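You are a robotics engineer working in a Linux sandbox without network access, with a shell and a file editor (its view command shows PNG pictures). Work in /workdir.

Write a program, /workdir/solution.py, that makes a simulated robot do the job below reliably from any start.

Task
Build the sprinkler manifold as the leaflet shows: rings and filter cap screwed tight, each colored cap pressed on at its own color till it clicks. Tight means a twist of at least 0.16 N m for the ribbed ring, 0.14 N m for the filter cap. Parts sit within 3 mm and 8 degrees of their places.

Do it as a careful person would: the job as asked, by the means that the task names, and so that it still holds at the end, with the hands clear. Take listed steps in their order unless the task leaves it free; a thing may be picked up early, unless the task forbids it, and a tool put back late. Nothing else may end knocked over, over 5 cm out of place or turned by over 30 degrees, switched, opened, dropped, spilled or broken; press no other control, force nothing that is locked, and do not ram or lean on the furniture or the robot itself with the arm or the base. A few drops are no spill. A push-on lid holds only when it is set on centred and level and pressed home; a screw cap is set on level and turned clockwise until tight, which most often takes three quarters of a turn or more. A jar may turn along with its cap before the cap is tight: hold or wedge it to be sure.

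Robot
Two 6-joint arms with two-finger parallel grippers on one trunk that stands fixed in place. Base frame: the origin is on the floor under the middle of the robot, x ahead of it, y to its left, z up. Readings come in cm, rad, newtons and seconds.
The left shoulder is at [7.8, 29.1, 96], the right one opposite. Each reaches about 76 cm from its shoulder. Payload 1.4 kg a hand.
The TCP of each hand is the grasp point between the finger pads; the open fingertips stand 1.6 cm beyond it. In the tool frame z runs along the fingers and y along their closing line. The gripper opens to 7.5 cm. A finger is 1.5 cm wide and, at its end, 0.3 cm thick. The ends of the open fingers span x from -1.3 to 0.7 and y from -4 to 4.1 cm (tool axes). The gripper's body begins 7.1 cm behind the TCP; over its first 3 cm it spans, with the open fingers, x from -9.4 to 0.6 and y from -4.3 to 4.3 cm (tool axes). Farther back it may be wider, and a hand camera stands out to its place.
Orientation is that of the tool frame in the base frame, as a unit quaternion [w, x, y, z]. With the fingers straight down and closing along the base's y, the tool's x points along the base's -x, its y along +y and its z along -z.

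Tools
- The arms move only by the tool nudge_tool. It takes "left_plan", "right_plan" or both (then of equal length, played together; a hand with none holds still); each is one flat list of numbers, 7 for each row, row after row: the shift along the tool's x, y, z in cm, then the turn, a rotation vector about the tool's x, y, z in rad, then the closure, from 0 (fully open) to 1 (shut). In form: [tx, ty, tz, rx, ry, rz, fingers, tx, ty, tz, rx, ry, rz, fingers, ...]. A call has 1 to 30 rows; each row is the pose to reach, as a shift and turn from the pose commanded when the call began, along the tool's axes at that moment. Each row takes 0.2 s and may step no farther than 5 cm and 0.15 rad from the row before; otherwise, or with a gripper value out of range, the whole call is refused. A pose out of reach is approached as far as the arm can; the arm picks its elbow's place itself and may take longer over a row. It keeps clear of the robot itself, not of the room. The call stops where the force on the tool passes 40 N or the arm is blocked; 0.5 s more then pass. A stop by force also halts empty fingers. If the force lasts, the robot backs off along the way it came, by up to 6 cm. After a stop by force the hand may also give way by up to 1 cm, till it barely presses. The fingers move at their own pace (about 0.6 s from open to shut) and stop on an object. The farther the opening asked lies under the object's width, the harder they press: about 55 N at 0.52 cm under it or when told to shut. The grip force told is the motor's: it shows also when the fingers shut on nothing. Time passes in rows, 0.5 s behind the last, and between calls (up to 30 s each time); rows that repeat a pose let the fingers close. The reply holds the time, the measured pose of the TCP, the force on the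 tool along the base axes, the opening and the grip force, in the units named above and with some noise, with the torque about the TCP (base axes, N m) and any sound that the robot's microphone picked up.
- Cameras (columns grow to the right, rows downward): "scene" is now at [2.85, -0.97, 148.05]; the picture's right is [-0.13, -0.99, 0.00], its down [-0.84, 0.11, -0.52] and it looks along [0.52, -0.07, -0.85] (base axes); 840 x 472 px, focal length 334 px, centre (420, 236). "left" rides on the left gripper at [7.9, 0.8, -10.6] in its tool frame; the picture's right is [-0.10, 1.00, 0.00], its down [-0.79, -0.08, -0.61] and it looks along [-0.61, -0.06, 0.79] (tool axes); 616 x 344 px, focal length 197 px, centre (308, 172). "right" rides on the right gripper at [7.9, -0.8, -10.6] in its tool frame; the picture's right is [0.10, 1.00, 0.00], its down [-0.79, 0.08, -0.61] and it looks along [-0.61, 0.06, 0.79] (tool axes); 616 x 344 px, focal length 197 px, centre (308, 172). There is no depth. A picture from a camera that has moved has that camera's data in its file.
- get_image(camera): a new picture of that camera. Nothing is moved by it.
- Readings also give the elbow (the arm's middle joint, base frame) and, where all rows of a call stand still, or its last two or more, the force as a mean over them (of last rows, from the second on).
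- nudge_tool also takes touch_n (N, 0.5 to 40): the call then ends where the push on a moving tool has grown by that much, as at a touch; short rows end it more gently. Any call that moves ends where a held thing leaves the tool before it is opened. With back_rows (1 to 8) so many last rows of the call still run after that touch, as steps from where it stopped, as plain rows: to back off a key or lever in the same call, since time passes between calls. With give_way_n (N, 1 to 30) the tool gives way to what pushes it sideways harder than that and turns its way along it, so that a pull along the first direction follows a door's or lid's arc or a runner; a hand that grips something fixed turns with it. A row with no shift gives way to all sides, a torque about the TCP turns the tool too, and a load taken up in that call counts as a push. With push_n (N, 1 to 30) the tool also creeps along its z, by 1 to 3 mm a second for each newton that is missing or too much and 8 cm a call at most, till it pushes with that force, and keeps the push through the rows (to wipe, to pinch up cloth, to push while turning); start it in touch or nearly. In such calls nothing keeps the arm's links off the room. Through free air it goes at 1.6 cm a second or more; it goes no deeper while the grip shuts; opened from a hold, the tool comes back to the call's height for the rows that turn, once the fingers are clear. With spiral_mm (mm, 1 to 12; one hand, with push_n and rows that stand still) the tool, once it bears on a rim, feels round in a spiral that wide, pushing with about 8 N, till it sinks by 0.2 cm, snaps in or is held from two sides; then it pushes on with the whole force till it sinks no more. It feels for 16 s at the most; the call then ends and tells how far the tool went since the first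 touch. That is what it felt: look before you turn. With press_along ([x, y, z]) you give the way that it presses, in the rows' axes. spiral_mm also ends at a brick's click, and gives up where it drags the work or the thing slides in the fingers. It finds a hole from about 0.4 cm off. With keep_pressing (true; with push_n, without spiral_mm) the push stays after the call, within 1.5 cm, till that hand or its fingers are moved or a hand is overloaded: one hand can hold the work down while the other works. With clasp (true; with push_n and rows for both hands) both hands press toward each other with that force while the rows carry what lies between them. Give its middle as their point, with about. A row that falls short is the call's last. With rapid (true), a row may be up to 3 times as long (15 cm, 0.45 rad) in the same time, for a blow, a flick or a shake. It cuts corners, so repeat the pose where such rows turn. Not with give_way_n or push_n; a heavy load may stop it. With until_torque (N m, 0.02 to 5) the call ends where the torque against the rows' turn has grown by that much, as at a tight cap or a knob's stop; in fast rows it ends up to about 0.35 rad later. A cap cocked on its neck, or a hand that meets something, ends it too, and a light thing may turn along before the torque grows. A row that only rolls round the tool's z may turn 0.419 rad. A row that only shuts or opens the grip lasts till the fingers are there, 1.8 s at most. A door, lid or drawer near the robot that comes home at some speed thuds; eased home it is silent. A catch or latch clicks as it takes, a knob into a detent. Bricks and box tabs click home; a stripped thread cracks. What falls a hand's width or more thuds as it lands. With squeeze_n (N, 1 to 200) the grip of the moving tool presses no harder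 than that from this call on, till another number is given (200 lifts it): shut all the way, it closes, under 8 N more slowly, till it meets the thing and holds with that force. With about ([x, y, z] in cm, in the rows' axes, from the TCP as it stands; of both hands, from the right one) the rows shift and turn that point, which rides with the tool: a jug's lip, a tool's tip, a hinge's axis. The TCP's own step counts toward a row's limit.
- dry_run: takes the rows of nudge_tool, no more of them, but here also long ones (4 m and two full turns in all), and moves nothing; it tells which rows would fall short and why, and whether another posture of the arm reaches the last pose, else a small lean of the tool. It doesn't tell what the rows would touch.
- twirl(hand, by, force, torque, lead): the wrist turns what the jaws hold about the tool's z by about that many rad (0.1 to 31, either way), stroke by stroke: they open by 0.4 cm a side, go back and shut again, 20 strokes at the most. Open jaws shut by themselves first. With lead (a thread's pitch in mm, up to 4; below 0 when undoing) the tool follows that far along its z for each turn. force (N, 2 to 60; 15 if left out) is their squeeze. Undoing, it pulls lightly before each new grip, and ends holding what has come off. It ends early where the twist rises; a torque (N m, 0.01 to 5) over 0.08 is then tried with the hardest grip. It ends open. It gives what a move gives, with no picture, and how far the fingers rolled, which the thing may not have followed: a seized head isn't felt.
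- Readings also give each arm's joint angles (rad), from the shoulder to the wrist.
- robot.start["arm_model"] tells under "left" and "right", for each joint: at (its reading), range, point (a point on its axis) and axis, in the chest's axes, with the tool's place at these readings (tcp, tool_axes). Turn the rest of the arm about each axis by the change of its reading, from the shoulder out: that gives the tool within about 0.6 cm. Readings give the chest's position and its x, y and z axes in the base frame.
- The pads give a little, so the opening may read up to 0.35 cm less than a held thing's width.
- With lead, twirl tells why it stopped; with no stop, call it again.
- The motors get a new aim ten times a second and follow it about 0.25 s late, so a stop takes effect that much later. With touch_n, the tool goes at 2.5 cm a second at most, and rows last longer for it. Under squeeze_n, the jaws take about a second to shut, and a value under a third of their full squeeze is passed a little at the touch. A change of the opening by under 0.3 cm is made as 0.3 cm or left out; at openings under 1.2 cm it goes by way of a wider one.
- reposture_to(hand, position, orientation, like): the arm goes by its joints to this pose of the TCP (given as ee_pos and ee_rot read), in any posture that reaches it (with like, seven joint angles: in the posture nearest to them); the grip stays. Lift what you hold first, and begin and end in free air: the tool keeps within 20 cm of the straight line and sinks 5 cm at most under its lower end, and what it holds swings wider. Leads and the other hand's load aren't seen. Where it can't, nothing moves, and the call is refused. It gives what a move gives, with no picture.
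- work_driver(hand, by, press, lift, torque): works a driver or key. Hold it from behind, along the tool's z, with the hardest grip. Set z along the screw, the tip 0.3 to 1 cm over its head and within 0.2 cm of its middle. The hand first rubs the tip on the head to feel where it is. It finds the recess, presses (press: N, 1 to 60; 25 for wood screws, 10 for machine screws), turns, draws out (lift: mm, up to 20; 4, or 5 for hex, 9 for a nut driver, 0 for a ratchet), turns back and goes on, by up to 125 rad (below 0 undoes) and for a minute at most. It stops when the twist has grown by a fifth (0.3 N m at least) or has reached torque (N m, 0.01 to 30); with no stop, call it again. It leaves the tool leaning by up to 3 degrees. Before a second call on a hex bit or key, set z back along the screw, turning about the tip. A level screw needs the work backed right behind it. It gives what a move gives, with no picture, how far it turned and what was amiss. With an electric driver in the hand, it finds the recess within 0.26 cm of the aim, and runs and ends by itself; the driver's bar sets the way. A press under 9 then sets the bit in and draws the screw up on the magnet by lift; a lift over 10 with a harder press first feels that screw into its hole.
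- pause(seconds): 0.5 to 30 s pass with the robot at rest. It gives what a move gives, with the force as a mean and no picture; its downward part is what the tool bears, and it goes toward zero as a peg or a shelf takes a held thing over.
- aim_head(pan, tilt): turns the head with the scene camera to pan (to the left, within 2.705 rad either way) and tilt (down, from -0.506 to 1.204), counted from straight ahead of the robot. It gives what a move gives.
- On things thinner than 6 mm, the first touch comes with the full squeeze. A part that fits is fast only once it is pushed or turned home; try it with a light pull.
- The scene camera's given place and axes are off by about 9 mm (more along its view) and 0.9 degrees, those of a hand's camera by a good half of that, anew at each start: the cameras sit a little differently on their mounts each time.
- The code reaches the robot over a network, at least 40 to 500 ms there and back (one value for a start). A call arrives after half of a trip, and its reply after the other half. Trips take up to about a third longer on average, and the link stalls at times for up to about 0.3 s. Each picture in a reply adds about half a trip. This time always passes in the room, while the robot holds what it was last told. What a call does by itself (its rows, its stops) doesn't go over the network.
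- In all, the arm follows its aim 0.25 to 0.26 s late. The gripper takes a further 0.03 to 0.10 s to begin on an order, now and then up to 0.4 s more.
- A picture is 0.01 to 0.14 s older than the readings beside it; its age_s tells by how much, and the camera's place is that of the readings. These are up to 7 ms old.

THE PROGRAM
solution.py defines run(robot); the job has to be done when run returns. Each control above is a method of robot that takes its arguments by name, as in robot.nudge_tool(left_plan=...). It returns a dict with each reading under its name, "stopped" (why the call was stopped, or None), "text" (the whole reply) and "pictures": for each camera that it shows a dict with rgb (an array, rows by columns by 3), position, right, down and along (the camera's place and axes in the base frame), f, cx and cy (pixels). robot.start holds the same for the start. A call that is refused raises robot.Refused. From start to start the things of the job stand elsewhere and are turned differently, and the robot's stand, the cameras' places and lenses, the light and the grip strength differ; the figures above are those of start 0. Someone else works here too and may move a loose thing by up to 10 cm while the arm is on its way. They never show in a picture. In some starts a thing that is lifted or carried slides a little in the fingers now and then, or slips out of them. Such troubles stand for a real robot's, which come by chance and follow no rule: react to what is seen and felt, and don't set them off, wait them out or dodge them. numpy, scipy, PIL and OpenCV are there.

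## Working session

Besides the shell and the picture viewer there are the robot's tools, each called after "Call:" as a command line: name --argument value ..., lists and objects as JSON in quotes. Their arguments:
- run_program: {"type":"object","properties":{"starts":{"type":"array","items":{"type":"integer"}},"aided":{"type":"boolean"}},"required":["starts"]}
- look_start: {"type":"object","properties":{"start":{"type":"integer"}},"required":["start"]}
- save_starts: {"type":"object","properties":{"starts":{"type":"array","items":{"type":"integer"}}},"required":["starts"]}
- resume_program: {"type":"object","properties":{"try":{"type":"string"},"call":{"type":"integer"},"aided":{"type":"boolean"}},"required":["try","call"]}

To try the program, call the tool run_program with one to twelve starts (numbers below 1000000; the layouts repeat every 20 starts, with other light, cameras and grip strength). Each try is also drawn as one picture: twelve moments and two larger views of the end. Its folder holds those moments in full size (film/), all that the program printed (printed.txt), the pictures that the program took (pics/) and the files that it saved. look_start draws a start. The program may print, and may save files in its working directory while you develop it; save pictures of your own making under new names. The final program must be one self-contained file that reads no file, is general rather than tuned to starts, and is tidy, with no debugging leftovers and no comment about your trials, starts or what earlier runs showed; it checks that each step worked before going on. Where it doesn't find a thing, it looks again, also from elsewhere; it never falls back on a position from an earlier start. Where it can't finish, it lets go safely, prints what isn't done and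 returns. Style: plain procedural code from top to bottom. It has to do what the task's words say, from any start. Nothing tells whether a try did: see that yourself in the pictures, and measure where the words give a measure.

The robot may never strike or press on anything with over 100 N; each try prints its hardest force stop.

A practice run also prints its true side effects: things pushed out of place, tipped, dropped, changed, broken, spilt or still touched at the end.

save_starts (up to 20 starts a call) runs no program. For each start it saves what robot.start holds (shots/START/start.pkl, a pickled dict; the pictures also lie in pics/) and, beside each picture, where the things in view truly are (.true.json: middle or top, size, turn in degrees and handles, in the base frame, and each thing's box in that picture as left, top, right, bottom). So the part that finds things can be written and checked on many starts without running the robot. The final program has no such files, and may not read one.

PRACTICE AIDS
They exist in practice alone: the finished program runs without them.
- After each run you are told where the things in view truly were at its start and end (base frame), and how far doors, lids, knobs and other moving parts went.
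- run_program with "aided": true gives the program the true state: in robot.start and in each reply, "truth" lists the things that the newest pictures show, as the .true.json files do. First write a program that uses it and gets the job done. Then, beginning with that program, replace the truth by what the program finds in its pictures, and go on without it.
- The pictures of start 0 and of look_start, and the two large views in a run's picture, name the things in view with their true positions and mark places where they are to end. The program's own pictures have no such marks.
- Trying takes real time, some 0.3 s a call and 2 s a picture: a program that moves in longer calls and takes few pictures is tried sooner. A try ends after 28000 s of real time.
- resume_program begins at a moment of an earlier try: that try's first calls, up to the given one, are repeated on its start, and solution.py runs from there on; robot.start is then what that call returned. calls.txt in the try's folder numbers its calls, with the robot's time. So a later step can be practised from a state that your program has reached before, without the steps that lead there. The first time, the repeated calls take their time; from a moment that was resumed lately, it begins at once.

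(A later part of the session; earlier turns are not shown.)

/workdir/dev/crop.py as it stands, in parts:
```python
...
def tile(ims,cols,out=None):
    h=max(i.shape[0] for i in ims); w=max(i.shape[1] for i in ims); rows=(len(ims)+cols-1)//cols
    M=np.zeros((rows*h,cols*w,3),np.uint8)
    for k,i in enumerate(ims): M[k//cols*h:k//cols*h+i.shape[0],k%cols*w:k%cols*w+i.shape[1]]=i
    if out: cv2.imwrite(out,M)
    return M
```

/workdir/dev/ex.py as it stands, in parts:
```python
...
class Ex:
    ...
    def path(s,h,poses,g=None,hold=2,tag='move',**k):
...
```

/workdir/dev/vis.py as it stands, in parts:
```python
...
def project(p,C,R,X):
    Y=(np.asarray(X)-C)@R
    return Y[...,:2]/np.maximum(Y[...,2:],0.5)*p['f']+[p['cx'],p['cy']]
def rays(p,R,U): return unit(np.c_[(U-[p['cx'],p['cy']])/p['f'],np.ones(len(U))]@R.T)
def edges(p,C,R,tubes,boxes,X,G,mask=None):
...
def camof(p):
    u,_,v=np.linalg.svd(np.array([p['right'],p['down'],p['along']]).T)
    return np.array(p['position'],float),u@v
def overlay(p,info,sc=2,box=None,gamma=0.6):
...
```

View /tmp/a.png

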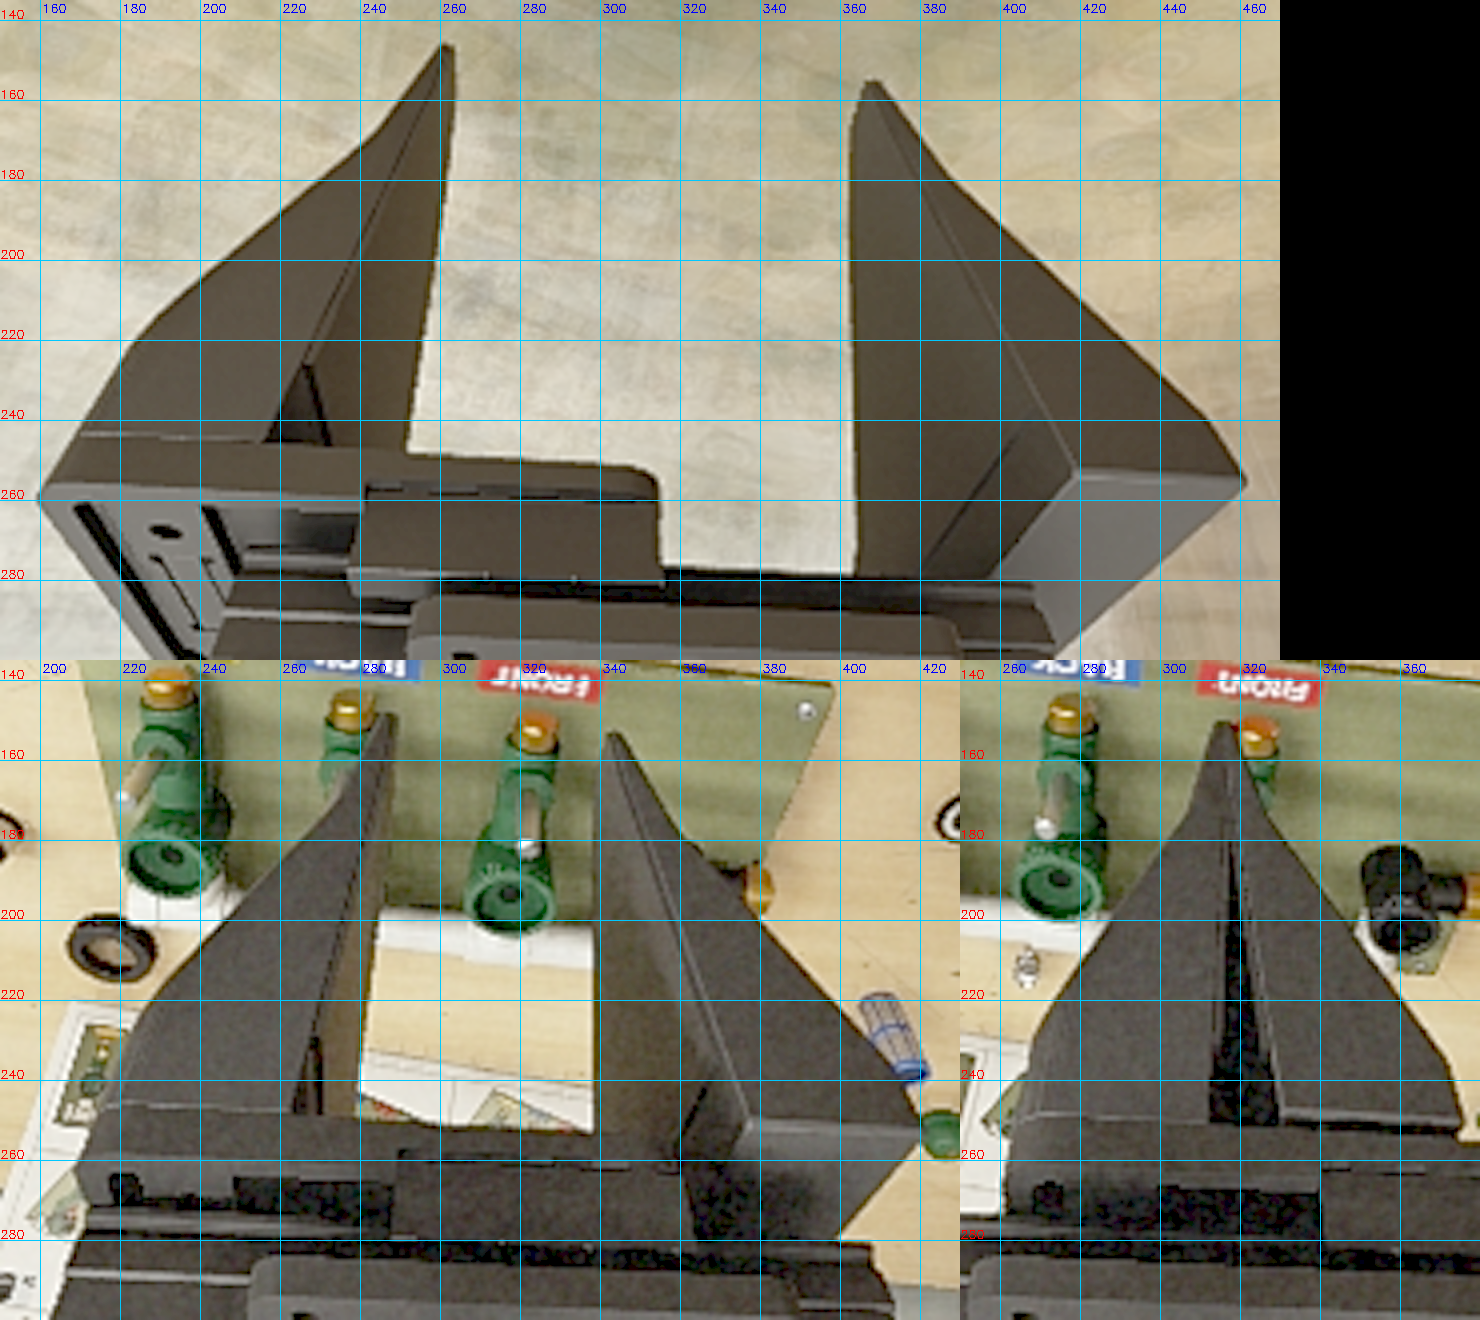

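```bash
cd /workdir; cat > /tmp/t.py <<'E'
import sys; sys.path.insert(0,'/workdir/dev')
from board import *; from crop import *
from scipy.optimize import least_squares
np.set_printoptions(precision=2,suppress=True,linewidth=200)
p=dict(f=197.3,cx=308,cy=172)
M=np.array([[0.0989, -0.7876, -0.6082], [0.9951, 0.0785, 0.0602], [0.0004, -0.6112, 0.7915]])
R=vr(np.radians([0.11,-0.61,0.16]))@M; C=np.array([8.23,-1.22,-10.65])
def tri(obs):
    f=lambda X:np.ravel([project(p,C,R,np.array([X[0],s*(X[1]+o/2),X[2]]))-u for s,o,u in obs])
    r=least_squares(f,[0,0,0.]); return r.x,r.fun
print('tip',*tri([(-1,7.5,(261.8,146)),(1,7.5,(368,155)),(-1,3.81,(287.5,148.2)),(1,3.81,(343.3,152.8))]))
print('kink',*tri([(-1,7.5,(243,170)),(1,7.5,(388,180))]))
print('base in',*tri([(1,7.5,(419,252)),(1,3.81,(377.5,250)),(1,0,(330.5,248.5))]))
print('base out',*tri([(1,7.5,(462,256)),(1,3.81,(421,254)),(1,0,(375,252))]))
for s,U in((1,[(366,155),(364,158),(362.5,165),(362,180),(362.5,220),(364,279),(368,156),(381,180),(400,216)]),(-1,[(263.5,147),(264,155),(263,175),(258,212),(252,248),(260,150),(246,180),(226,226)])):
    D=rays(p,R,np.array(U,float)); print((C+D*((s*3.75-C[1])/D[:,1])[:,None])[:,[0,2]].tolist().__repr__() and np.round(C+D*((s*3.75-C[1])/D[:,1])[:,None],2)[:,[0,2]].tolist())
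E
python3 /tmp/t.py
```

```text
tip [0.77 0.09 1.39] [-0.41 -0.03 -0.   -0.05  0.11 -0.02 -0.32  0.05]
kink [ 0.88  0.6  -1.52] [ 0.04 -0.58 -0.05  0.6 ]
base in [ 0.94  0.41 -6.24] [ 0.47  0.64 -0.98  0.22  0.51 -0.84]
base out [ 0.96  2.24 -6.31] [ 0.41  0.41 -0.83  0.05  0.42 -0.45]
[[0.68, 1.52], [0.28, 1.7], [-0.26, 1.55], [-1.07, 0.72], [-2.83, -1.65], [-4.97, -4.79], [0.86, 1.11], [1.12, -1.82], [1.34, -4.66]]
[[0.53, 1.66], [-0.18, 1.7], [-1.52, 0.96], [-3.03, -1.37], [-3.99, -3.6], [1.01, 0.49], [1.43, -3.05], [1.67, -6.02]]
```

```bash
mkdir -p /workdir/src; cd /workdir; cat > src/10_model.py <<'E'
"""Builds the sprinkler manifold in the order of its leaflet.

All places are in the board's frame (cm): the origin is on the table under the middle of the
plate, x points from the labels to the white pipe, y towards the filter, z up.
"""
from types import SimpleNamespace

import cv2
import numpy as np
from scipy.spatial.transform import Rotation

cv2.setNumThreads(1)

# ---------------------------------------------------------------- what the things look like

WOOD, OLIVE, GREEN, BLACK = (215, 170, 105), (90, 95, 45), (28, 80, 45), (24, 22, 22)
WHITE, BRASS, GREY, TAN = (215, 208, 195), (190, 120, 30), (95, 92, 92), (170, 145, 110)
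STEEL, SHINE, WIRE, MESH = (150, 135, 110), (225, 220, 210), (190, 180, 170), (110, 100, 115)
ZONE_COLOURS = {"red": (195, 30, 30), "blue": (35, 75, 160), "yellow": (225, 185, 35)}

# A loose part is a stack of tubes: foot, top, outer radius, inner radius, colour.
SHAPES = {
    "screen": [(0, 0.3, 1.25, 0.92, ZONE_COLOURS["blue"]), (0.3, 5.1, 1.2, 0.92, MESH),
               (5.1, 5.4, 1.25, 0.92, ZONE_COLOURS["blue"])],
    "diaphragm": [(0, 0.27, 1.78, 0, BLACK), (0.27, 0.29, 1.35, 1.02, WHITE), (0.27, 1.38, 0.59, 0, WHITE)],
    "spring": [(0, 1.5, 0.85, 0.66, WIRE)],
    "bonnet": [(0, 0.46, 1.78, 0, GREEN), (0.46, 0.73, 2.24, 0, GREEN), (0.73, 2.19, 1.53, 0, GREEN)],
    "filter cap": [(0, 2.74, 2.26, 0, GREY)],
    "ring": [(0, 1.1, 2.73, 2.35, BLACK), (1.1, 1.35, 2.73, 1.7, BLACK)],
    "coil": [(0, 0.76, 1.33, 0.57, BLACK), (0.76, 2.02, 1.33, 0.57, TAN), (2.02, 2.8, 1.33, 0.57, BLACK)],
    **{name + " cap": [(0, 1.19, 0.94, 0, rgb)] for name, rgb in ZONE_COLOURS.items()},
}
COUNTS = {kind: 3 if kind in ("diaphragm", "spring", "bonnet", "ring", "coil") else 1 for kind in SHAPES}

VALVE_Y = (4.31, -4.39, -13.09)
CUP_X, STEM_X, FILTER_Y = 1.6, -4.4, 13.31
PLATE_TOP, CUP_FLOOR, CUP_TOP, STEM_FOOT, STEM_TOP = 1.1, 5.08, 5.99, 4.67, 8.59
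X_AXIS, Y_AXIS, UP = np.eye(3)


def tube(base, axis, length, radius, hole, rgb):
    return [*base, *axis, length, radius, hole, *rgb]


def post(x, y, foot, top, radius, hole, rgb):
    return tube((x, y, foot), UP, top - foot, radius, hole, rgb)


def part_tubes(kind, foot, axis=UP):
    return np.array([tube(foot + a * axis, axis, b - a, *rest) for a, b, *rest in SHAPES[kind]])


def bare_board():
    """The board as tubes and as boxes (low corner, high corner, colour)."""
    pipe_x, pipe_z = 7.39, 2.68
    tubes = [post(CUP_X, FILTER_Y, PLATE_TOP, 6.03, 1.78, 1.35, BLACK),
             post(CUP_X, FILTER_Y, PLATE_TOP, PLATE_TOP + 0.1, 1.35, 0, BLACK),
             tube((pipe_x, -16.65, pipe_z), Y_AXIS, FILTER_Y + 16.65, 1.24, 0, WHITE),
             tube((pipe_x, -16.66, pipe_z), Y_AXIS, 1.6, 1.51, 0, WHITE),
             tube((3.1, FILTER_Y, pipe_z), X_AXIS, pipe_x - 3.1, 1.24, 0, WHITE),
             tube((CUP_X, 14.8, pipe_z), Y_AXIS, 2.02, 1.05, 0, BLACK),
             tube((CUP_X, 16.82, pipe_z), Y_AXIS, 1.18, 1.3, 0, BRASS)]
    boxes = [[-9.88, -18.1, 0, 9.88, 18.1, PLATE_TOP, *OLIVE]]
    for y, rgb in zip(VALVE_Y, ZONE_COLOURS.values()):
        boxes.append([-9.61, y - 3.03, PLATE_TOP, -7.74, y + 3.03, PLATE_TOP + 0.02, *rgb])
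        tubes += [post(CUP_X, y, PLATE_TOP, CUP_FLOOR, 2.01, 0, GREEN),
                  post(CUP_X, y, CUP_FLOOR, CUP_TOP, 2.31, 1.89, GREEN),
                  post(CUP_X, y, CUP_FLOOR, CUP_FLOOR + 0.01, 0.68, 0, BLACK),
                  post(STEM_X, y, pipe_z, STEM_FOOT, 1.24, 0, GREEN),
                  post(STEM_X, y, STEM_FOOT, STEM_TOP - 0.08, 0.49, 0, STEEL),
                  post(STEM_X, y, STEM_TOP - 0.08, STEM_TOP, 0.43, 0, SHINE),
                  tube((-6.27, y, pipe_z), X_AXIS, 10.88, 1.37, 0, GREEN),
                  tube((-7.43, y, pipe_z), X_AXIS, 1.16, 0.95, 0, BRASS),
                  tube((pipe_x, y - 1.7, pipe_z), Y_AXIS, 3.4, 1.51, 0, WHITE),
                  tube((4.61, y, pipe_z), X_AXIS, pipe_x - 4.61, 1.51, 0, WHITE)]
    return np.array(tubes), np.array(boxes)


BOARD_TUBES, BOARD_BOXES = bare_board()
NO_BOXES = BOARD_BOXES[:0]

# A finger's sections along the tool's z: z, lowest x, highest x, thickness.
FINGER = np.array([(1.6, -0.3, 0.65, 0.22), (0.7, -1.2, 0.7, 0.32), (-1.5, -2.95, 0.75, 0.62),
                   (-5.3, -5.3, 0.8, 2.15), (-6.3, -7.5, 0.8, 2.25)])
FULL_OPENING = 7.5


# ---------------------------------------------------------------- small geometry

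def unit(v):
    return v / np.linalg.norm(v, axis=-1, keepdims=True)


def turn(vector):
    return cv2.Rodrigues(np.asarray(vector, float))[0]


def turn_of(matrix):
    return Rotation.from_matrix(matrix).as_rotvec()


def cross(a, b):
    return a[..., [1, 2, 0]] * b[..., [2, 0, 1]] - a[..., [2, 0, 1]] * b[..., [1, 2, 0]]


def grid(*axes):
    return np.stack(np.meshgrid(*axes, indexing="ij"), -1).reshape(-1, len(axes))


E
cat > src/20_vision.py <<'E'
# ---------------------------------------------------------------- pictures and the model

def make_view(picture):
    """A picture with its camera: C is its place, the columns of R are right, down and along."""
    u, _, v = np.linalg.svd(np.array([picture["right"], picture["down"], picture["along"]]).T)
    rgb = np.asarray(picture["rgb"], np.float32)
    return SimpleNamespace(rgb=rgb, f=picture["f"], centre=np.array([picture["cx"], picture["cy"]]),
                           C=np.array(picture["position"], float), R=u @ v,
                           hidden=np.zeros(rgb.shape[:2], np.uint8))


def project(view, points):
    local = (np.asarray(points) - view.C) @ view.R
    return local[..., :2] / np.maximum(local[..., 2:], 0.5) * view.f + view.centre


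def rays(view, pixels):
    return unit(np.c_[(pixels - view.centre) / view.f, np.ones(len(pixels))] @ view.R.T)


def in_sight(view, pixels, margin=4):
    height, width = view.hidden.shape
    inside = ((pixels > margin) & (pixels < [width - margin, height - margin])).all(-1)
    at = np.where(inside[..., None], pixels, 0).astype(int)
    return inside & (view.hidden[at[..., 1], at[..., 0]] == 0)


def cast(origin, directions, tubes, boxes):
    """Distance (1000 where only the table is met) and expected colour along rays."""
    axis, length, outer, inner = tubes[:, 3:6], tubes[:, 6], tubes[:, 7], tubes[:, 8]
    w = origin - tubes[:, :3]
    wa, da = (w * axis).sum(1), directions @ axis.T
    a, b, c = 1 - da * da + 1e-12, directions @ w.T - wa * da, (w * w).sum(1) - wa * wa
    with np.errstate(invalid="ignore", divide="ignore"):
        walls = [(-b - np.sqrt(b * b - a * (c - outer ** 2))) / a, (-b + np.sqrt(b * b - a * (c - inner ** 2))) / a]
        hits = [np.where((t > 0) & (np.abs(wa + t * da - length / 2) < length / 2), t, 1e3) for t in walls]
        t = (np.where(wa > length, length, 0) - wa) / da
        radial = c + 2 * b * t + a * t * t
        hits.append(np.where((t > 0) & (radial < outer ** 2) & (radial >= inner ** 2), t, 1e3))
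    hits = np.hstack(hits)
    n, first = np.arange(len(directions)), hits.argmin(1)
    t = hits[n, first]
    face, k = np.divmod(first, len(tubes))
    upward = np.clip((w[k, 2] + t * directions[:, 2] - (wa[k] + t * da[n, k]) * axis[k, 2]) / outer[k], -1, 1)
    light = np.choose(face, [0.68 + 0.32 * upward, 0.4, 0.68 + 0.32 * np.abs(axis[k, 2])])
    rgb = np.where(t[:, None] < 1e3, tubes[k, 9:] * light[:, None], WOOD)
    for box in boxes:
        with np.errstate(divide="ignore"):
            low, high = (box[:3] - origin) / directions, (box[3:6] - origin) / directions
        near = np.minimum(low, high)
        entry = near.max(1)
        hit = (entry > 0) & (entry < np.maximum(low, high).min(1)) & (entry < t)
        t[hit] = entry[hit]
        rgb[hit] = box[6:] * np.where(near[hit].argmax(1) == 2, 1, 0.55)[:, None]
    return t, rgb


def outline(view, tubes, boxes, gap):
    """Points, about gap pixels apart, and tangents on all rims, contours and box edges."""
    scale = view.f / gap / np.linalg.norm(tubes[:, :3] + tubes[:, 3:6] * tubes[:, 6:7] / 2 - view.C, axis=1)
    sizes = tubes[:, [7, 7, 8, 8, 6, 6]] * [6.3, 6.3, 6.3, 6.3, 1, 1]
    counts = np.minimum(np.ceil(sizes * scale[:, None] - 0.2), 90).astype(int).ravel()
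    which = np.repeat(np.arange(len(counts)), counts)
    share = ((np.arange(len(which)) - (np.cumsum(counts) - counts)[which] + 0.5) / counts[which])[:, None]
    t, edge = tubes[which // 6], (which % 6)[:, None]
    axis, w = t[:, 3:6], view.C - t[:, :3]
    w = w - (w * axis).sum(1, keepdims=True) * axis
    distance = np.linalg.norm(w, axis=1, keepdims=True)
    e1, e2 = w / distance, cross(axis, w / distance)
    radius = np.where(edge // 2 == 1, t[:, 8:9], t[:, 7:8])
    angle = np.where(edge >= 4, np.arccos(np.minimum(radius / distance, 1)) * (9 - 2 * edge), 2 * np.pi * share)
    points = [t[:, :3] + axis * t[:, 6:7] * np.where(edge >= 4, share, edge % 2)
              + radius * (e1 * np.cos(angle) + e2 * np.sin(angle))]
    tangents = [np.where(edge >= 4, axis, e2 * np.cos(angle) - e1 * np.sin(angle))]
    for box in boxes:
        size = box[3:6] - box[:3]
        scale = view.f / gap / np.linalg.norm(box[:3] + size / 2 - view.C)
        for along, side, level in grid([0, 1], [0, 1], [1, 0] if size[2] > 0.2 else [1]):
            count = int(min(size[along] * scale, 50)) + 1
            shares = np.tile([side, side, float(level)], (count, 1))
            shares[:, along] = (np.arange(count) + 0.5) / count
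            points.append(box[:3] + shares * size)
            tangents.append(np.tile(np.eye(3)[along], (count, 1)))
    return np.vstack(points), np.vstack(tangents)


def normals_of(view, points, tangents):
    return unit(project(view, points + 0.01 * tangents) - project(view, points) + 1e-12)[:, ::-1] * [1, -1]


def clear_edges(view, points, tangents, tubes, boxes):
    """Those of the points that should show as plain edges, with normal and colour step."""
    keep = in_sight(view, project(view, points)) & ((points - view.C) @ view.R[:, 2] > 2)
    points, tangents = points[keep], tangents[keep]
    keep = cast(view.C, unit(points - view.C), tubes, boxes)[0] > np.linalg.norm(points - view.C, axis=1) - 0.08
    points, normals = points[keep], normals_of(view, points[keep], tangents[keep])
    pixels = project(view, points)
    a, b, c, d = (cast(view.C, rays(view, pixels + k * normals), tubes, boxes)[1] for k in (-1.6, -0.3, 0.3, 1.6))
    size = np.linalg.norm(c - b, axis=1)
    keep = (size > 14) & (np.linalg.norm(a - b, axis=1) + np.linalg.norm(d - c, axis=1) < 0.5 * size)
    return points[keep], normals[keep], (c - b)[keep]


def match_edges(view, points, normals, steps, reach):
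    """The pixel of the best fitting edge along each normal, and its weight."""
    pixels = project(view, points)
    if len(points) == 0:
        return pixels, np.zeros(0)
    offsets = np.arange(-reach - 1, reach + 1.01, 0.5)
    profile = 0
    for k in (-1.2, 0, 1.2):
        at = ((pixels + k * normals[:, ::-1] * [1, -1] - 0.5)[:, None] + offsets[:, None] * normals[:, None])
        profile = profile + cv2.remap(view.rgb, at.astype(np.float32), None, cv2.INTER_CUBIC,
                                      borderMode=cv2.BORDER_REPLICATE) / 3
    change = profile[:, 2:] - profile[:, :-2]
    slope = (change * unit(steps)[:, None]).sum(2)
    slope *= np.clip(slope / (np.linalg.norm(change, axis=2) + 1e-6), 0, 1) ** 2
    share = slope[:, 1:-1] / np.linalg.norm(steps, axis=1)[:, None]
    peak = (slope[:, 1:-1] >= slope[:, 2:]) & (slope[:, 1:-1] > slope[:, :-2])
    score = peak * np.minimum(share, 0.6 + 0.1 * share) * np.exp(-0.5 * (offsets[2:-2] / reach) ** 2)
    n, k = np.arange(len(points)), score.argmax(1) + 1
    a, b, c = slope[n, k - 1], slope[n, k], slope[n, k + 1]
    offset = offsets[k + 1] + 0.25 * np.clip((a - c) / np.minimum(a - 2 * b + c, -1e-6), -1, 1)
    weight = np.where((score.max(1) > 0.08) & (b > 3), np.clip(b / 20, 0.2, 1), 0)
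    return pixels + offset[:, None] * normals, weight


def fit_motion(view, find_edges, pivot, prior, reaches):
    """Shifts and turns (about pivot) a model until its edges lie on those of the picture.

    find_edges(move) gives the edges of the model as moved; prior is the information matrix of
    shift and turn. Returns the motion, its information, and how many edges and what share fit.
    """
    motion, information, errors, weight = np.zeros(6), np.zeros((6, 6)), np.zeros(0), np.zeros(0)
    for reach in reaches:
        points, normals, steps = find_edges(motion)
        found, weight = match_edges(view, points, normals, steps, reach)
        levers = (points - pivot - motion[:3]) @ turn(motion[3:])
        for _ in range(5):
            arms = levers @ turn(motion[3:]).T
            points = pivot + motion[:3] + arms
            errors = ((project(view, points) - found) * normals).sum(1)
            local = (points - view.C) @ view.R
            slope = np.c_[normals, -(normals * local[:, :2]).sum(1) / local[:, 2]] * view.f / local[:, 2:] @ view.R.T
            jacobian = np.c_[slope, cross(arms, slope)]
            trust = weight / (1 + (errors / (0.3 * reach)) ** 2) ** 2 / (0.4 * reach) ** 2
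            information = jacobian.T @ (jacobian * trust[:, None])
            motion = motion - np.linalg.solve(information + prior, jacobian.T @ (trust * errors) + prior @ motion)
    count = int(((np.abs(errors) < 0.9) & (weight > 0)).sum())
    return SimpleNamespace(motion=motion, information=information, count=count, share=count / max(len(errors), 1))


def spread(shift, angle):
    """The information matrix of a motion that is known to within these sizes."""
    return np.diag(np.r_[np.broadcast_to(shift, 3), np.broadcast_to(angle, 3)] ** -2.0)


def carried(view, motion, pivot):
    """The view that sees the unmoved model as this view sees the moved one."""
    back = turn(motion[3:]).T
    return SimpleNamespace(**{**vars(view), "C": pivot + back @ (view.C - pivot - motion[:3]), "R": back @ view.R})


def fit_camera(view, tubes, pivot, prior, reaches):
    """Sets the view's camera to where the board fits the picture."""
    def find_edges(motion):
        other = carried(view, motion, pivot)
        points, normals, steps = clear_edges(other, *outline(other, tubes, BOARD_BOXES, 4), tubes, BOARD_BOXES)
        return pivot + motion[:3] + (points - pivot) @ turn(motion[3:]).T, normals, steps

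    fit = fit_motion(view, find_edges, pivot, prior, reaches)
    vars(view).update(vars(carried(view, fit.motion, pivot)))
    return fit


def tones(rgb):
    """Brightness and two colour differences, in which the light's strength is a mere offset."""
    return np.log(rgb + 25.0) @ np.array([[0.3, 1.4, -1.2], [0.5, 0, 2.4], [0.2, -1.4, -1.2]], np.float32)


def coarse_fit(view, motions, blur):
    """Of these motions of the board, takes the one at which its colours best match the picture."""
    spots = grid(np.arange(-13, 13, 1.3), np.arange(-21, 21.1, 1.3), [2.0])
    spots = spots[in_sight(view, project(view, spots))]
    directions = unit(spots - view.C)
    distance, rgb = cast(view.C, directions, BOARD_TUBES, BOARD_BOXES)
    points = view.C + directions * np.minimum(distance, -view.C[2] / directions[:, 2])[:, None]
    expected, picture = tones(rgb), cv2.GaussianBlur(tones(view.rgb), (0, 0), blur)
    expected = expected - expected.mean(0)
    scores = []
    for chunk in np.array_split(motions, len(motions) // 400 + 1):
        pixels = project(view, points @ Rotation.from_rotvec(chunk[:, 3:]).as_matrix().transpose(0, 2, 1) + chunk[:, None, :3])
        seen = cv2.remap(picture, (pixels - 0.5).astype(np.float32), None, cv2.INTER_NEAREST, borderMode=cv2.BORDER_REPLICATE)
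        seen = (seen - seen.mean(1, keepdims=True)) * in_sight(view, pixels, 0)[..., None]
        scores.append((seen * expected).sum((1, 2)) / np.sqrt((seen ** 2).sum((1, 2)) * (expected ** 2).sum() + 1e-6))
    best = np.concatenate(scores).argmax()
    vars(view).update(vars(carried(view, motions[best], np.zeros(3))))


def find_board(view):
    """Looks for the board all over the table; leaves the head's view in the board's frame."""
    view.C = view.C - [55, -10, 74]
    for size, angle, blur in ((2.0, 0.12, 3.0), (0.5, 0.03, 1.2)):
        counts = (10, 17, 5) if size > 1 else (4, 4, 4)
        x, y, yaw = grid(*(np.arange(-n, n + 1) for n in counts)).T
        coarse_fit(view, np.c_[x * size, y * size, 0 * x, 0 * x, 0 * x, yaw * angle], blur)
    return fit_camera(view, BOARD_TUBES, np.zeros(3), spread(2.0, (0.015, 0.015, 0.05)), (4, 3, 2, 2))


E
cat > /tmp/t.py <<'E'
import pickle,time
exec(open('/workdir/src/10_model.py').read()+open('/workdir/src/20_vision.py').read())
np.set_printoptions(precision=1,suppress=True,linewidth=200)
for i in range(20):
    S=pickle.load(open(f'/workdir/shots/{i}/start.pkl','rb'))
    v=make_view(S['pictures']['scene']); C0,R0=v.C,v.R; t=time.time()
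    f=find_board(v); Rb=R0@v.R.T; O=C0-Rb@v.C
    print(i,O,np.degrees(turn_of(Rb)),f.count,round(f.share,2),round(time.time()-t,2), 'R:',np.array([np.hypot(*(O+Rb@[CUP_X,y,0]-[6,-30,0])[:2]) for y in (FILTER_Y,)+VALVE_Y]),'L:',np.array([np.hypot(*(O+Rb@[CUP_X,y,0]-[6,30,0])[:2]) for y in (FILTER_Y,)+VALVE_Y]))
E
python3 /tmp/t.py
```

```text
0 [ 53.2 -13.5  73.5] [0.6 0.1 0.1] 360 0.88 0.69 R: [57.2 53.  50.3 48.9] L: [57.4 62.6 68.4 74.7]
1 [ 51.  -20.4  74.2] [ 0.2  0.5 -0. ] 239 0.58 0.67 R: [52.  48.7 46.9 46.8] L: [59.6 65.6 72.  78.8]
2 [57.8 -7.7 72.6] [1.  0.3 0.5] 322 0.89 0.66 R: [64.1 59.7 56.4 54.3] L: [58.6 62.9 68.  73.8]
3 [ 46.7 -19.3  74. ] [0.1 0.3 0.4] 312 0.8 0.67 R: [48.5 44.8 42.8 42.4] L: [55.5 61.7 68.4 75.4]
4 [ 52.5 -28.6  75.7] [ 0.5 -0.4  0.9] 219 0.63 0.67 R: [50.1 48.4 48.3 49.7] L: [65.9 72.5 79.3 86.5]
5 [ 53.3 -12.5  74. ] [ 1.2 -0.7  0.3] 402 0.86 0.68 R: [57.7 53.5 50.6 49.1] L: [56.9 62.  67.7 74.1]
6 [ 45.7 -15.4  70.5] [-0.1  0.5 -0.3] 242 0.6 0.68 R: [49.9 45.5 42.6 41.3] L: [52.4 58.3 64.7 71.6]
7 [ 51.8 -17.3  73. ] [0.3 0.3 0.5] 244 0.63 0.67 R: [54.  50.3 48.2 47.5] L: [58.2 64.  70.1 76.8]
8 [ 47.4 -18.6  73.3] [0.8 0.5 0.4] 447 0.86 0.69 R: [49.6 45.8 43.6 43.1] L: [55.5 61.7 68.2 75.2]
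9 [ 56.9 -18.4  75.4] [0.6 0.2 0.5] 426 0.86 0.68 R: [58.1 54.9 53.1 52.7] L: [63.1 68.5 74.5 80.9]
10 [52.  -8.8 74.8] [-0.3 -0.   0.7] 314 0.6 0.69 R: [58.7 54.  50.5 48.4] L: [53.8 58.7 64.3 70.5]
11 [ 46.9 -25.4  72.7] [ 0.1  0.8 -0.3] 328 0.65 0.68 R: [46.2 43.4 42.5 43.3] L: [59.9 66.5 73.4 80.6]
12 [ 53.2 -29.1  76. ] [ 0.7 -0.7 -0.4] 236 0.61 0.69 R: [50.9 49.1 48.9 50.2] L: [67.  73.4 80.1 87.1]
13 [ 50.6 -16.6  74.9] [-0.4  0.6 -0.8] 219 0.57 0.68 R: [53.5 49.5 47.  46. ] L: [57.1 62.7 68.7 75.4]
14 [ 43.3 -10.1  75.4] [-0.  -0.9  0.7] 324 0.87 0.73 R: [51.1 45.8 42.  39.7] L: [47.1 52.8 59.1 66. ]
15 [ 39.9 -31.6  74.4] [-0.3  0.7 -1.1] 422 0.83 0.7 R: [37.6 35.7 35.9 38.2] L: [60.1 67.4 74.9 82.6]
16 [ 51.1 -25.5  74.1] [ 0.3  0.2 -0.7] 220 0.47 0.68 R: [50.1 47.6 46.7 47.3] L: [63.1 69.3 75.9 82.9]
17 [ 52.5 -13.8  74.1] [ 0.3 -0.2 -0.9] 286 0.56 0.7 R: [56.6 52.3 49.5 48. ] L: [57.2 62.3 68.1 74.4]
18 [ 52.1 -19.8  72.6] [0.7 0.1 0.2] 341 0.88 0.7 R: [53.2 49.9 48.1 47.9] L: [60.1 66.  72.2 79. ]
19 [ 53.  -14.8  72.7] [ 0.  -0.   0.5] 270 0.66 0.69 R: [56.3 52.4 49.9 48.8] L: [57.9 63.3 69.2 75.7]
```

```bash
cd /workdir; ls; ls dev src runs; cat src/10_model.py
```

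```text
dev
mm.py
pics
runs
shots
solution.py
src
start0
dev:
__pycache__
ba.py
ba0.py
ba1.pkl
ba2.pkl
ba3.pkl
board.py
crop.py
ex.py
kcal.py
kin.py
plot.py
vis.py

runs:
002_start0
003_start0
003_start1
003_start2
004_start0
005_start0
006_start0

src:
10_model.py
20_vision.py
"""Builds the sprinkler manifold in the order of its leaflet.

All places are in the board's frame (cm): the origin is on the table under the middle of the
plate, x points from the labels to the white pipe, y towards the filter, z up.
"""
from types import SimpleNamespace

import cv2
import numpy as np
from scipy.spatial.transform import Rotation

cv2.setNumThreads(1)

# ---------------------------------------------------------------- what the things look like

WOOD, OLIVE, GREEN, BLACK = (215, 170, 105), (90, 95, 45), (28, 80, 45), (24, 22, 22)
WHITE, BRASS, GREY, TAN = (215, 208, 195), (190, 120, 30), (95, 92, 92), (170, 145, 110)
STEEL, SHINE, WIRE, MESH = (150, 135, 110), (225, 220, 210), (190, 180, 170), (110, 100, 115)
ZONE_COLOURS = {"red": (195, 30, 30), "blue": (35, 75, 160), "yellow": (225, 185, 35)}

# A loose part is a stack of tubes: foot, top, outer radius, inner radius, colour.
SHAPES = {
    "screen": [(0, 0.3, 1.25, 0.92, ZONE_COLOURS["blue"]), (0.3, 5.1, 1.2, 0.92, MESH),
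               (5.1, 5.4, 1.25, 0.92, ZONE_COLOURS["blue"])],
    "diaphragm": [(0, 0.27, 1.78, 0, BLACK), (0.27, 0.29, 1.35, 1.02, WHITE), (0.27, 1.38, 0.59, 0, WHITE)],
    "spring": [(0, 1.5, 0.85, 0.66, WIRE)],
    "bonnet": [(0, 0.46, 1.78, 0, GREEN), (0.46, 0.73, 2.24, 0, GREEN), (0.73, 2.19, 1.53, 0, GREEN)],
    "filter cap": [(0, 2.74, 2.26, 0, GREY)],
    "ring": [(0, 1.1, 2.73, 2.35, BLACK), (1.1, 1.35, 2.73, 1.7, BLACK)],
    "coil": [(0, 0.76, 1.33, 0.57, BLACK), (0.76, 2.02, 1.33, 0.57, TAN), (2.02, 2.8, 1.33, 0.57, BLACK)],
    **{name + " cap": [(0, 1.19, 0.94, 0, rgb)] for name, rgb in ZONE_COLOURS.items()},
}
COUNTS = {kind: 3 if kind in ("diaphragm", "spring", "bonnet", "ring", "coil") else 1 for kind in SHAPES}

VALVE_Y = (4.31, -4.39, -13.09)
CUP_X, STEM_X, FILTER_Y = 1.6, -4.4, 13.31
PLATE_TOP, CUP_FLOOR, CUP_TOP, STEM_FOOT, STEM_TOP = 1.1, 5.08, 5.99, 4.67, 8.59
X_AXIS, Y_AXIS, UP = np.eye(3)


def tube(base, axis, length, radius, hole, rgb):
    return [*base, *axis, length, radius, hole, *rgb]


def post(x, y, foot, top, radius, hole, rgb):
    return tube((x, y, foot), UP, top - foot, radius, hole, rgb)


def part_tubes(kind, foot, axis=UP):
    return np.array([tube(foot + a * axis, axis, b - a, *rest) for a, b, *rest in SHAPES[kind]])


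def bare_board():
    """The board as tubes and as boxes (low corner, high corner, colour)."""
    pipe_x, pipe_z = 7.39, 2.68
    tubes = [post(CUP_X, FILTER_Y, PLATE_TOP, 6.03, 1.78, 1.35, BLACK),
             post(CUP_X, FILTER_Y, PLATE_TOP, PLATE_TOP + 0.1, 1.35, 0, BLACK),
             tube((pipe_x, -16.65, pipe_z), Y_AXIS, FILTER_Y + 16.65, 1.24, 0, WHITE),
             tube((pipe_x, -16.66, pipe_z), Y_AXIS, 1.6, 1.51, 0, WHITE),
             tube((3.1, FILTER_Y, pipe_z), X_AXIS, pipe_x - 3.1, 1.24, 0, WHITE),
             tube((CUP_X, 14.8, pipe_z), Y_AXIS, 2.02, 1.05, 0, BLACK),
             tube((CUP_X, 16.82, pipe_z), Y_AXIS, 1.18, 1.3, 0, BRASS)]
    boxes = [[-9.88, -18.1, 0, 9.88, 18.1, PLATE_TOP, *OLIVE]]
    for y, rgb in zip(VALVE_Y, ZONE_COLOURS.values()):
        boxes.append([-9.61, y - 3.03, PLATE_TOP, -7.74, y + 3.03, PLATE_TOP + 0.02, *rgb])
        tubes += [post(CUP_X, y, PLATE_TOP, CUP_FLOOR, 2.01, 0, GREEN),
                  post(CUP_X, y, CUP_FLOOR, CUP_TOP, 2.31, 1.89, GREEN),
                  post(CUP_X, y, CUP_FLOOR, CUP_FLOOR + 0.01, 0.68, 0, BLACK),
                  post(STEM_X, y, pipe_z, STEM_FOOT, 1.24, 0, GREEN),
                  post(STEM_X, y, STEM_FOOT, STEM_TOP - 0.08, 0.49, 0, STEEL),
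                  post(STEM_X, y, STEM_TOP - 0.08, STEM_TOP, 0.43, 0, SHINE),
                  tube((-6.27, y, pipe_z), X_AXIS, 10.88, 1.37, 0, GREEN),
                  tube((-7.43, y, pipe_z), X_AXIS, 1.16, 0.95, 0, BRASS),
                  tube((pipe_x, y - 1.7, pipe_z), Y_AXIS, 3.4, 1.51, 0, WHITE),
                  tube((4.61, y, pipe_z), X_AXIS, pipe_x - 4.61, 1.51, 0, WHITE)]
    return np.array(tubes), np.array(boxes)


BOARD_TUBES, BOARD_BOXES = bare_board()
NO_BOXES = BOARD_BOXES[:0]

# A finger's sections along the tool's z: z, lowest x, highest x, thickness.
FINGER = np.array([(1.6, -0.3, 0.65, 0.22), (0.7, -1.2, 0.7, 0.32), (-1.5, -2.95, 0.75, 0.62),
                   (-5.3, -5.3, 0.8, 2.15), (-6.3, -7.5, 0.8, 2.25)])
FULL_OPENING = 7.5


# ---------------------------------------------------------------- small geometry

def unit(v):
    return v / np.linalg.norm(v, axis=-1, keepdims=True)


def turn(vector):
    return cv2.Rodrigues(np.asarray(vector, float))[0]


def turn_of(matrix):
    return Rotation.from_matrix(matrix).as_rotvec()


def cross(a, b):
    return a[..., [1, 2, 0]] * b[..., [2, 0, 1]] - a[..., [2, 0, 1]] * b[..., [1, 2, 0]]


def grid(*axes):
    return np.stack(np.meshgrid(*axes, indexing="ij"), -1).reshape(-1, len(axes))
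```

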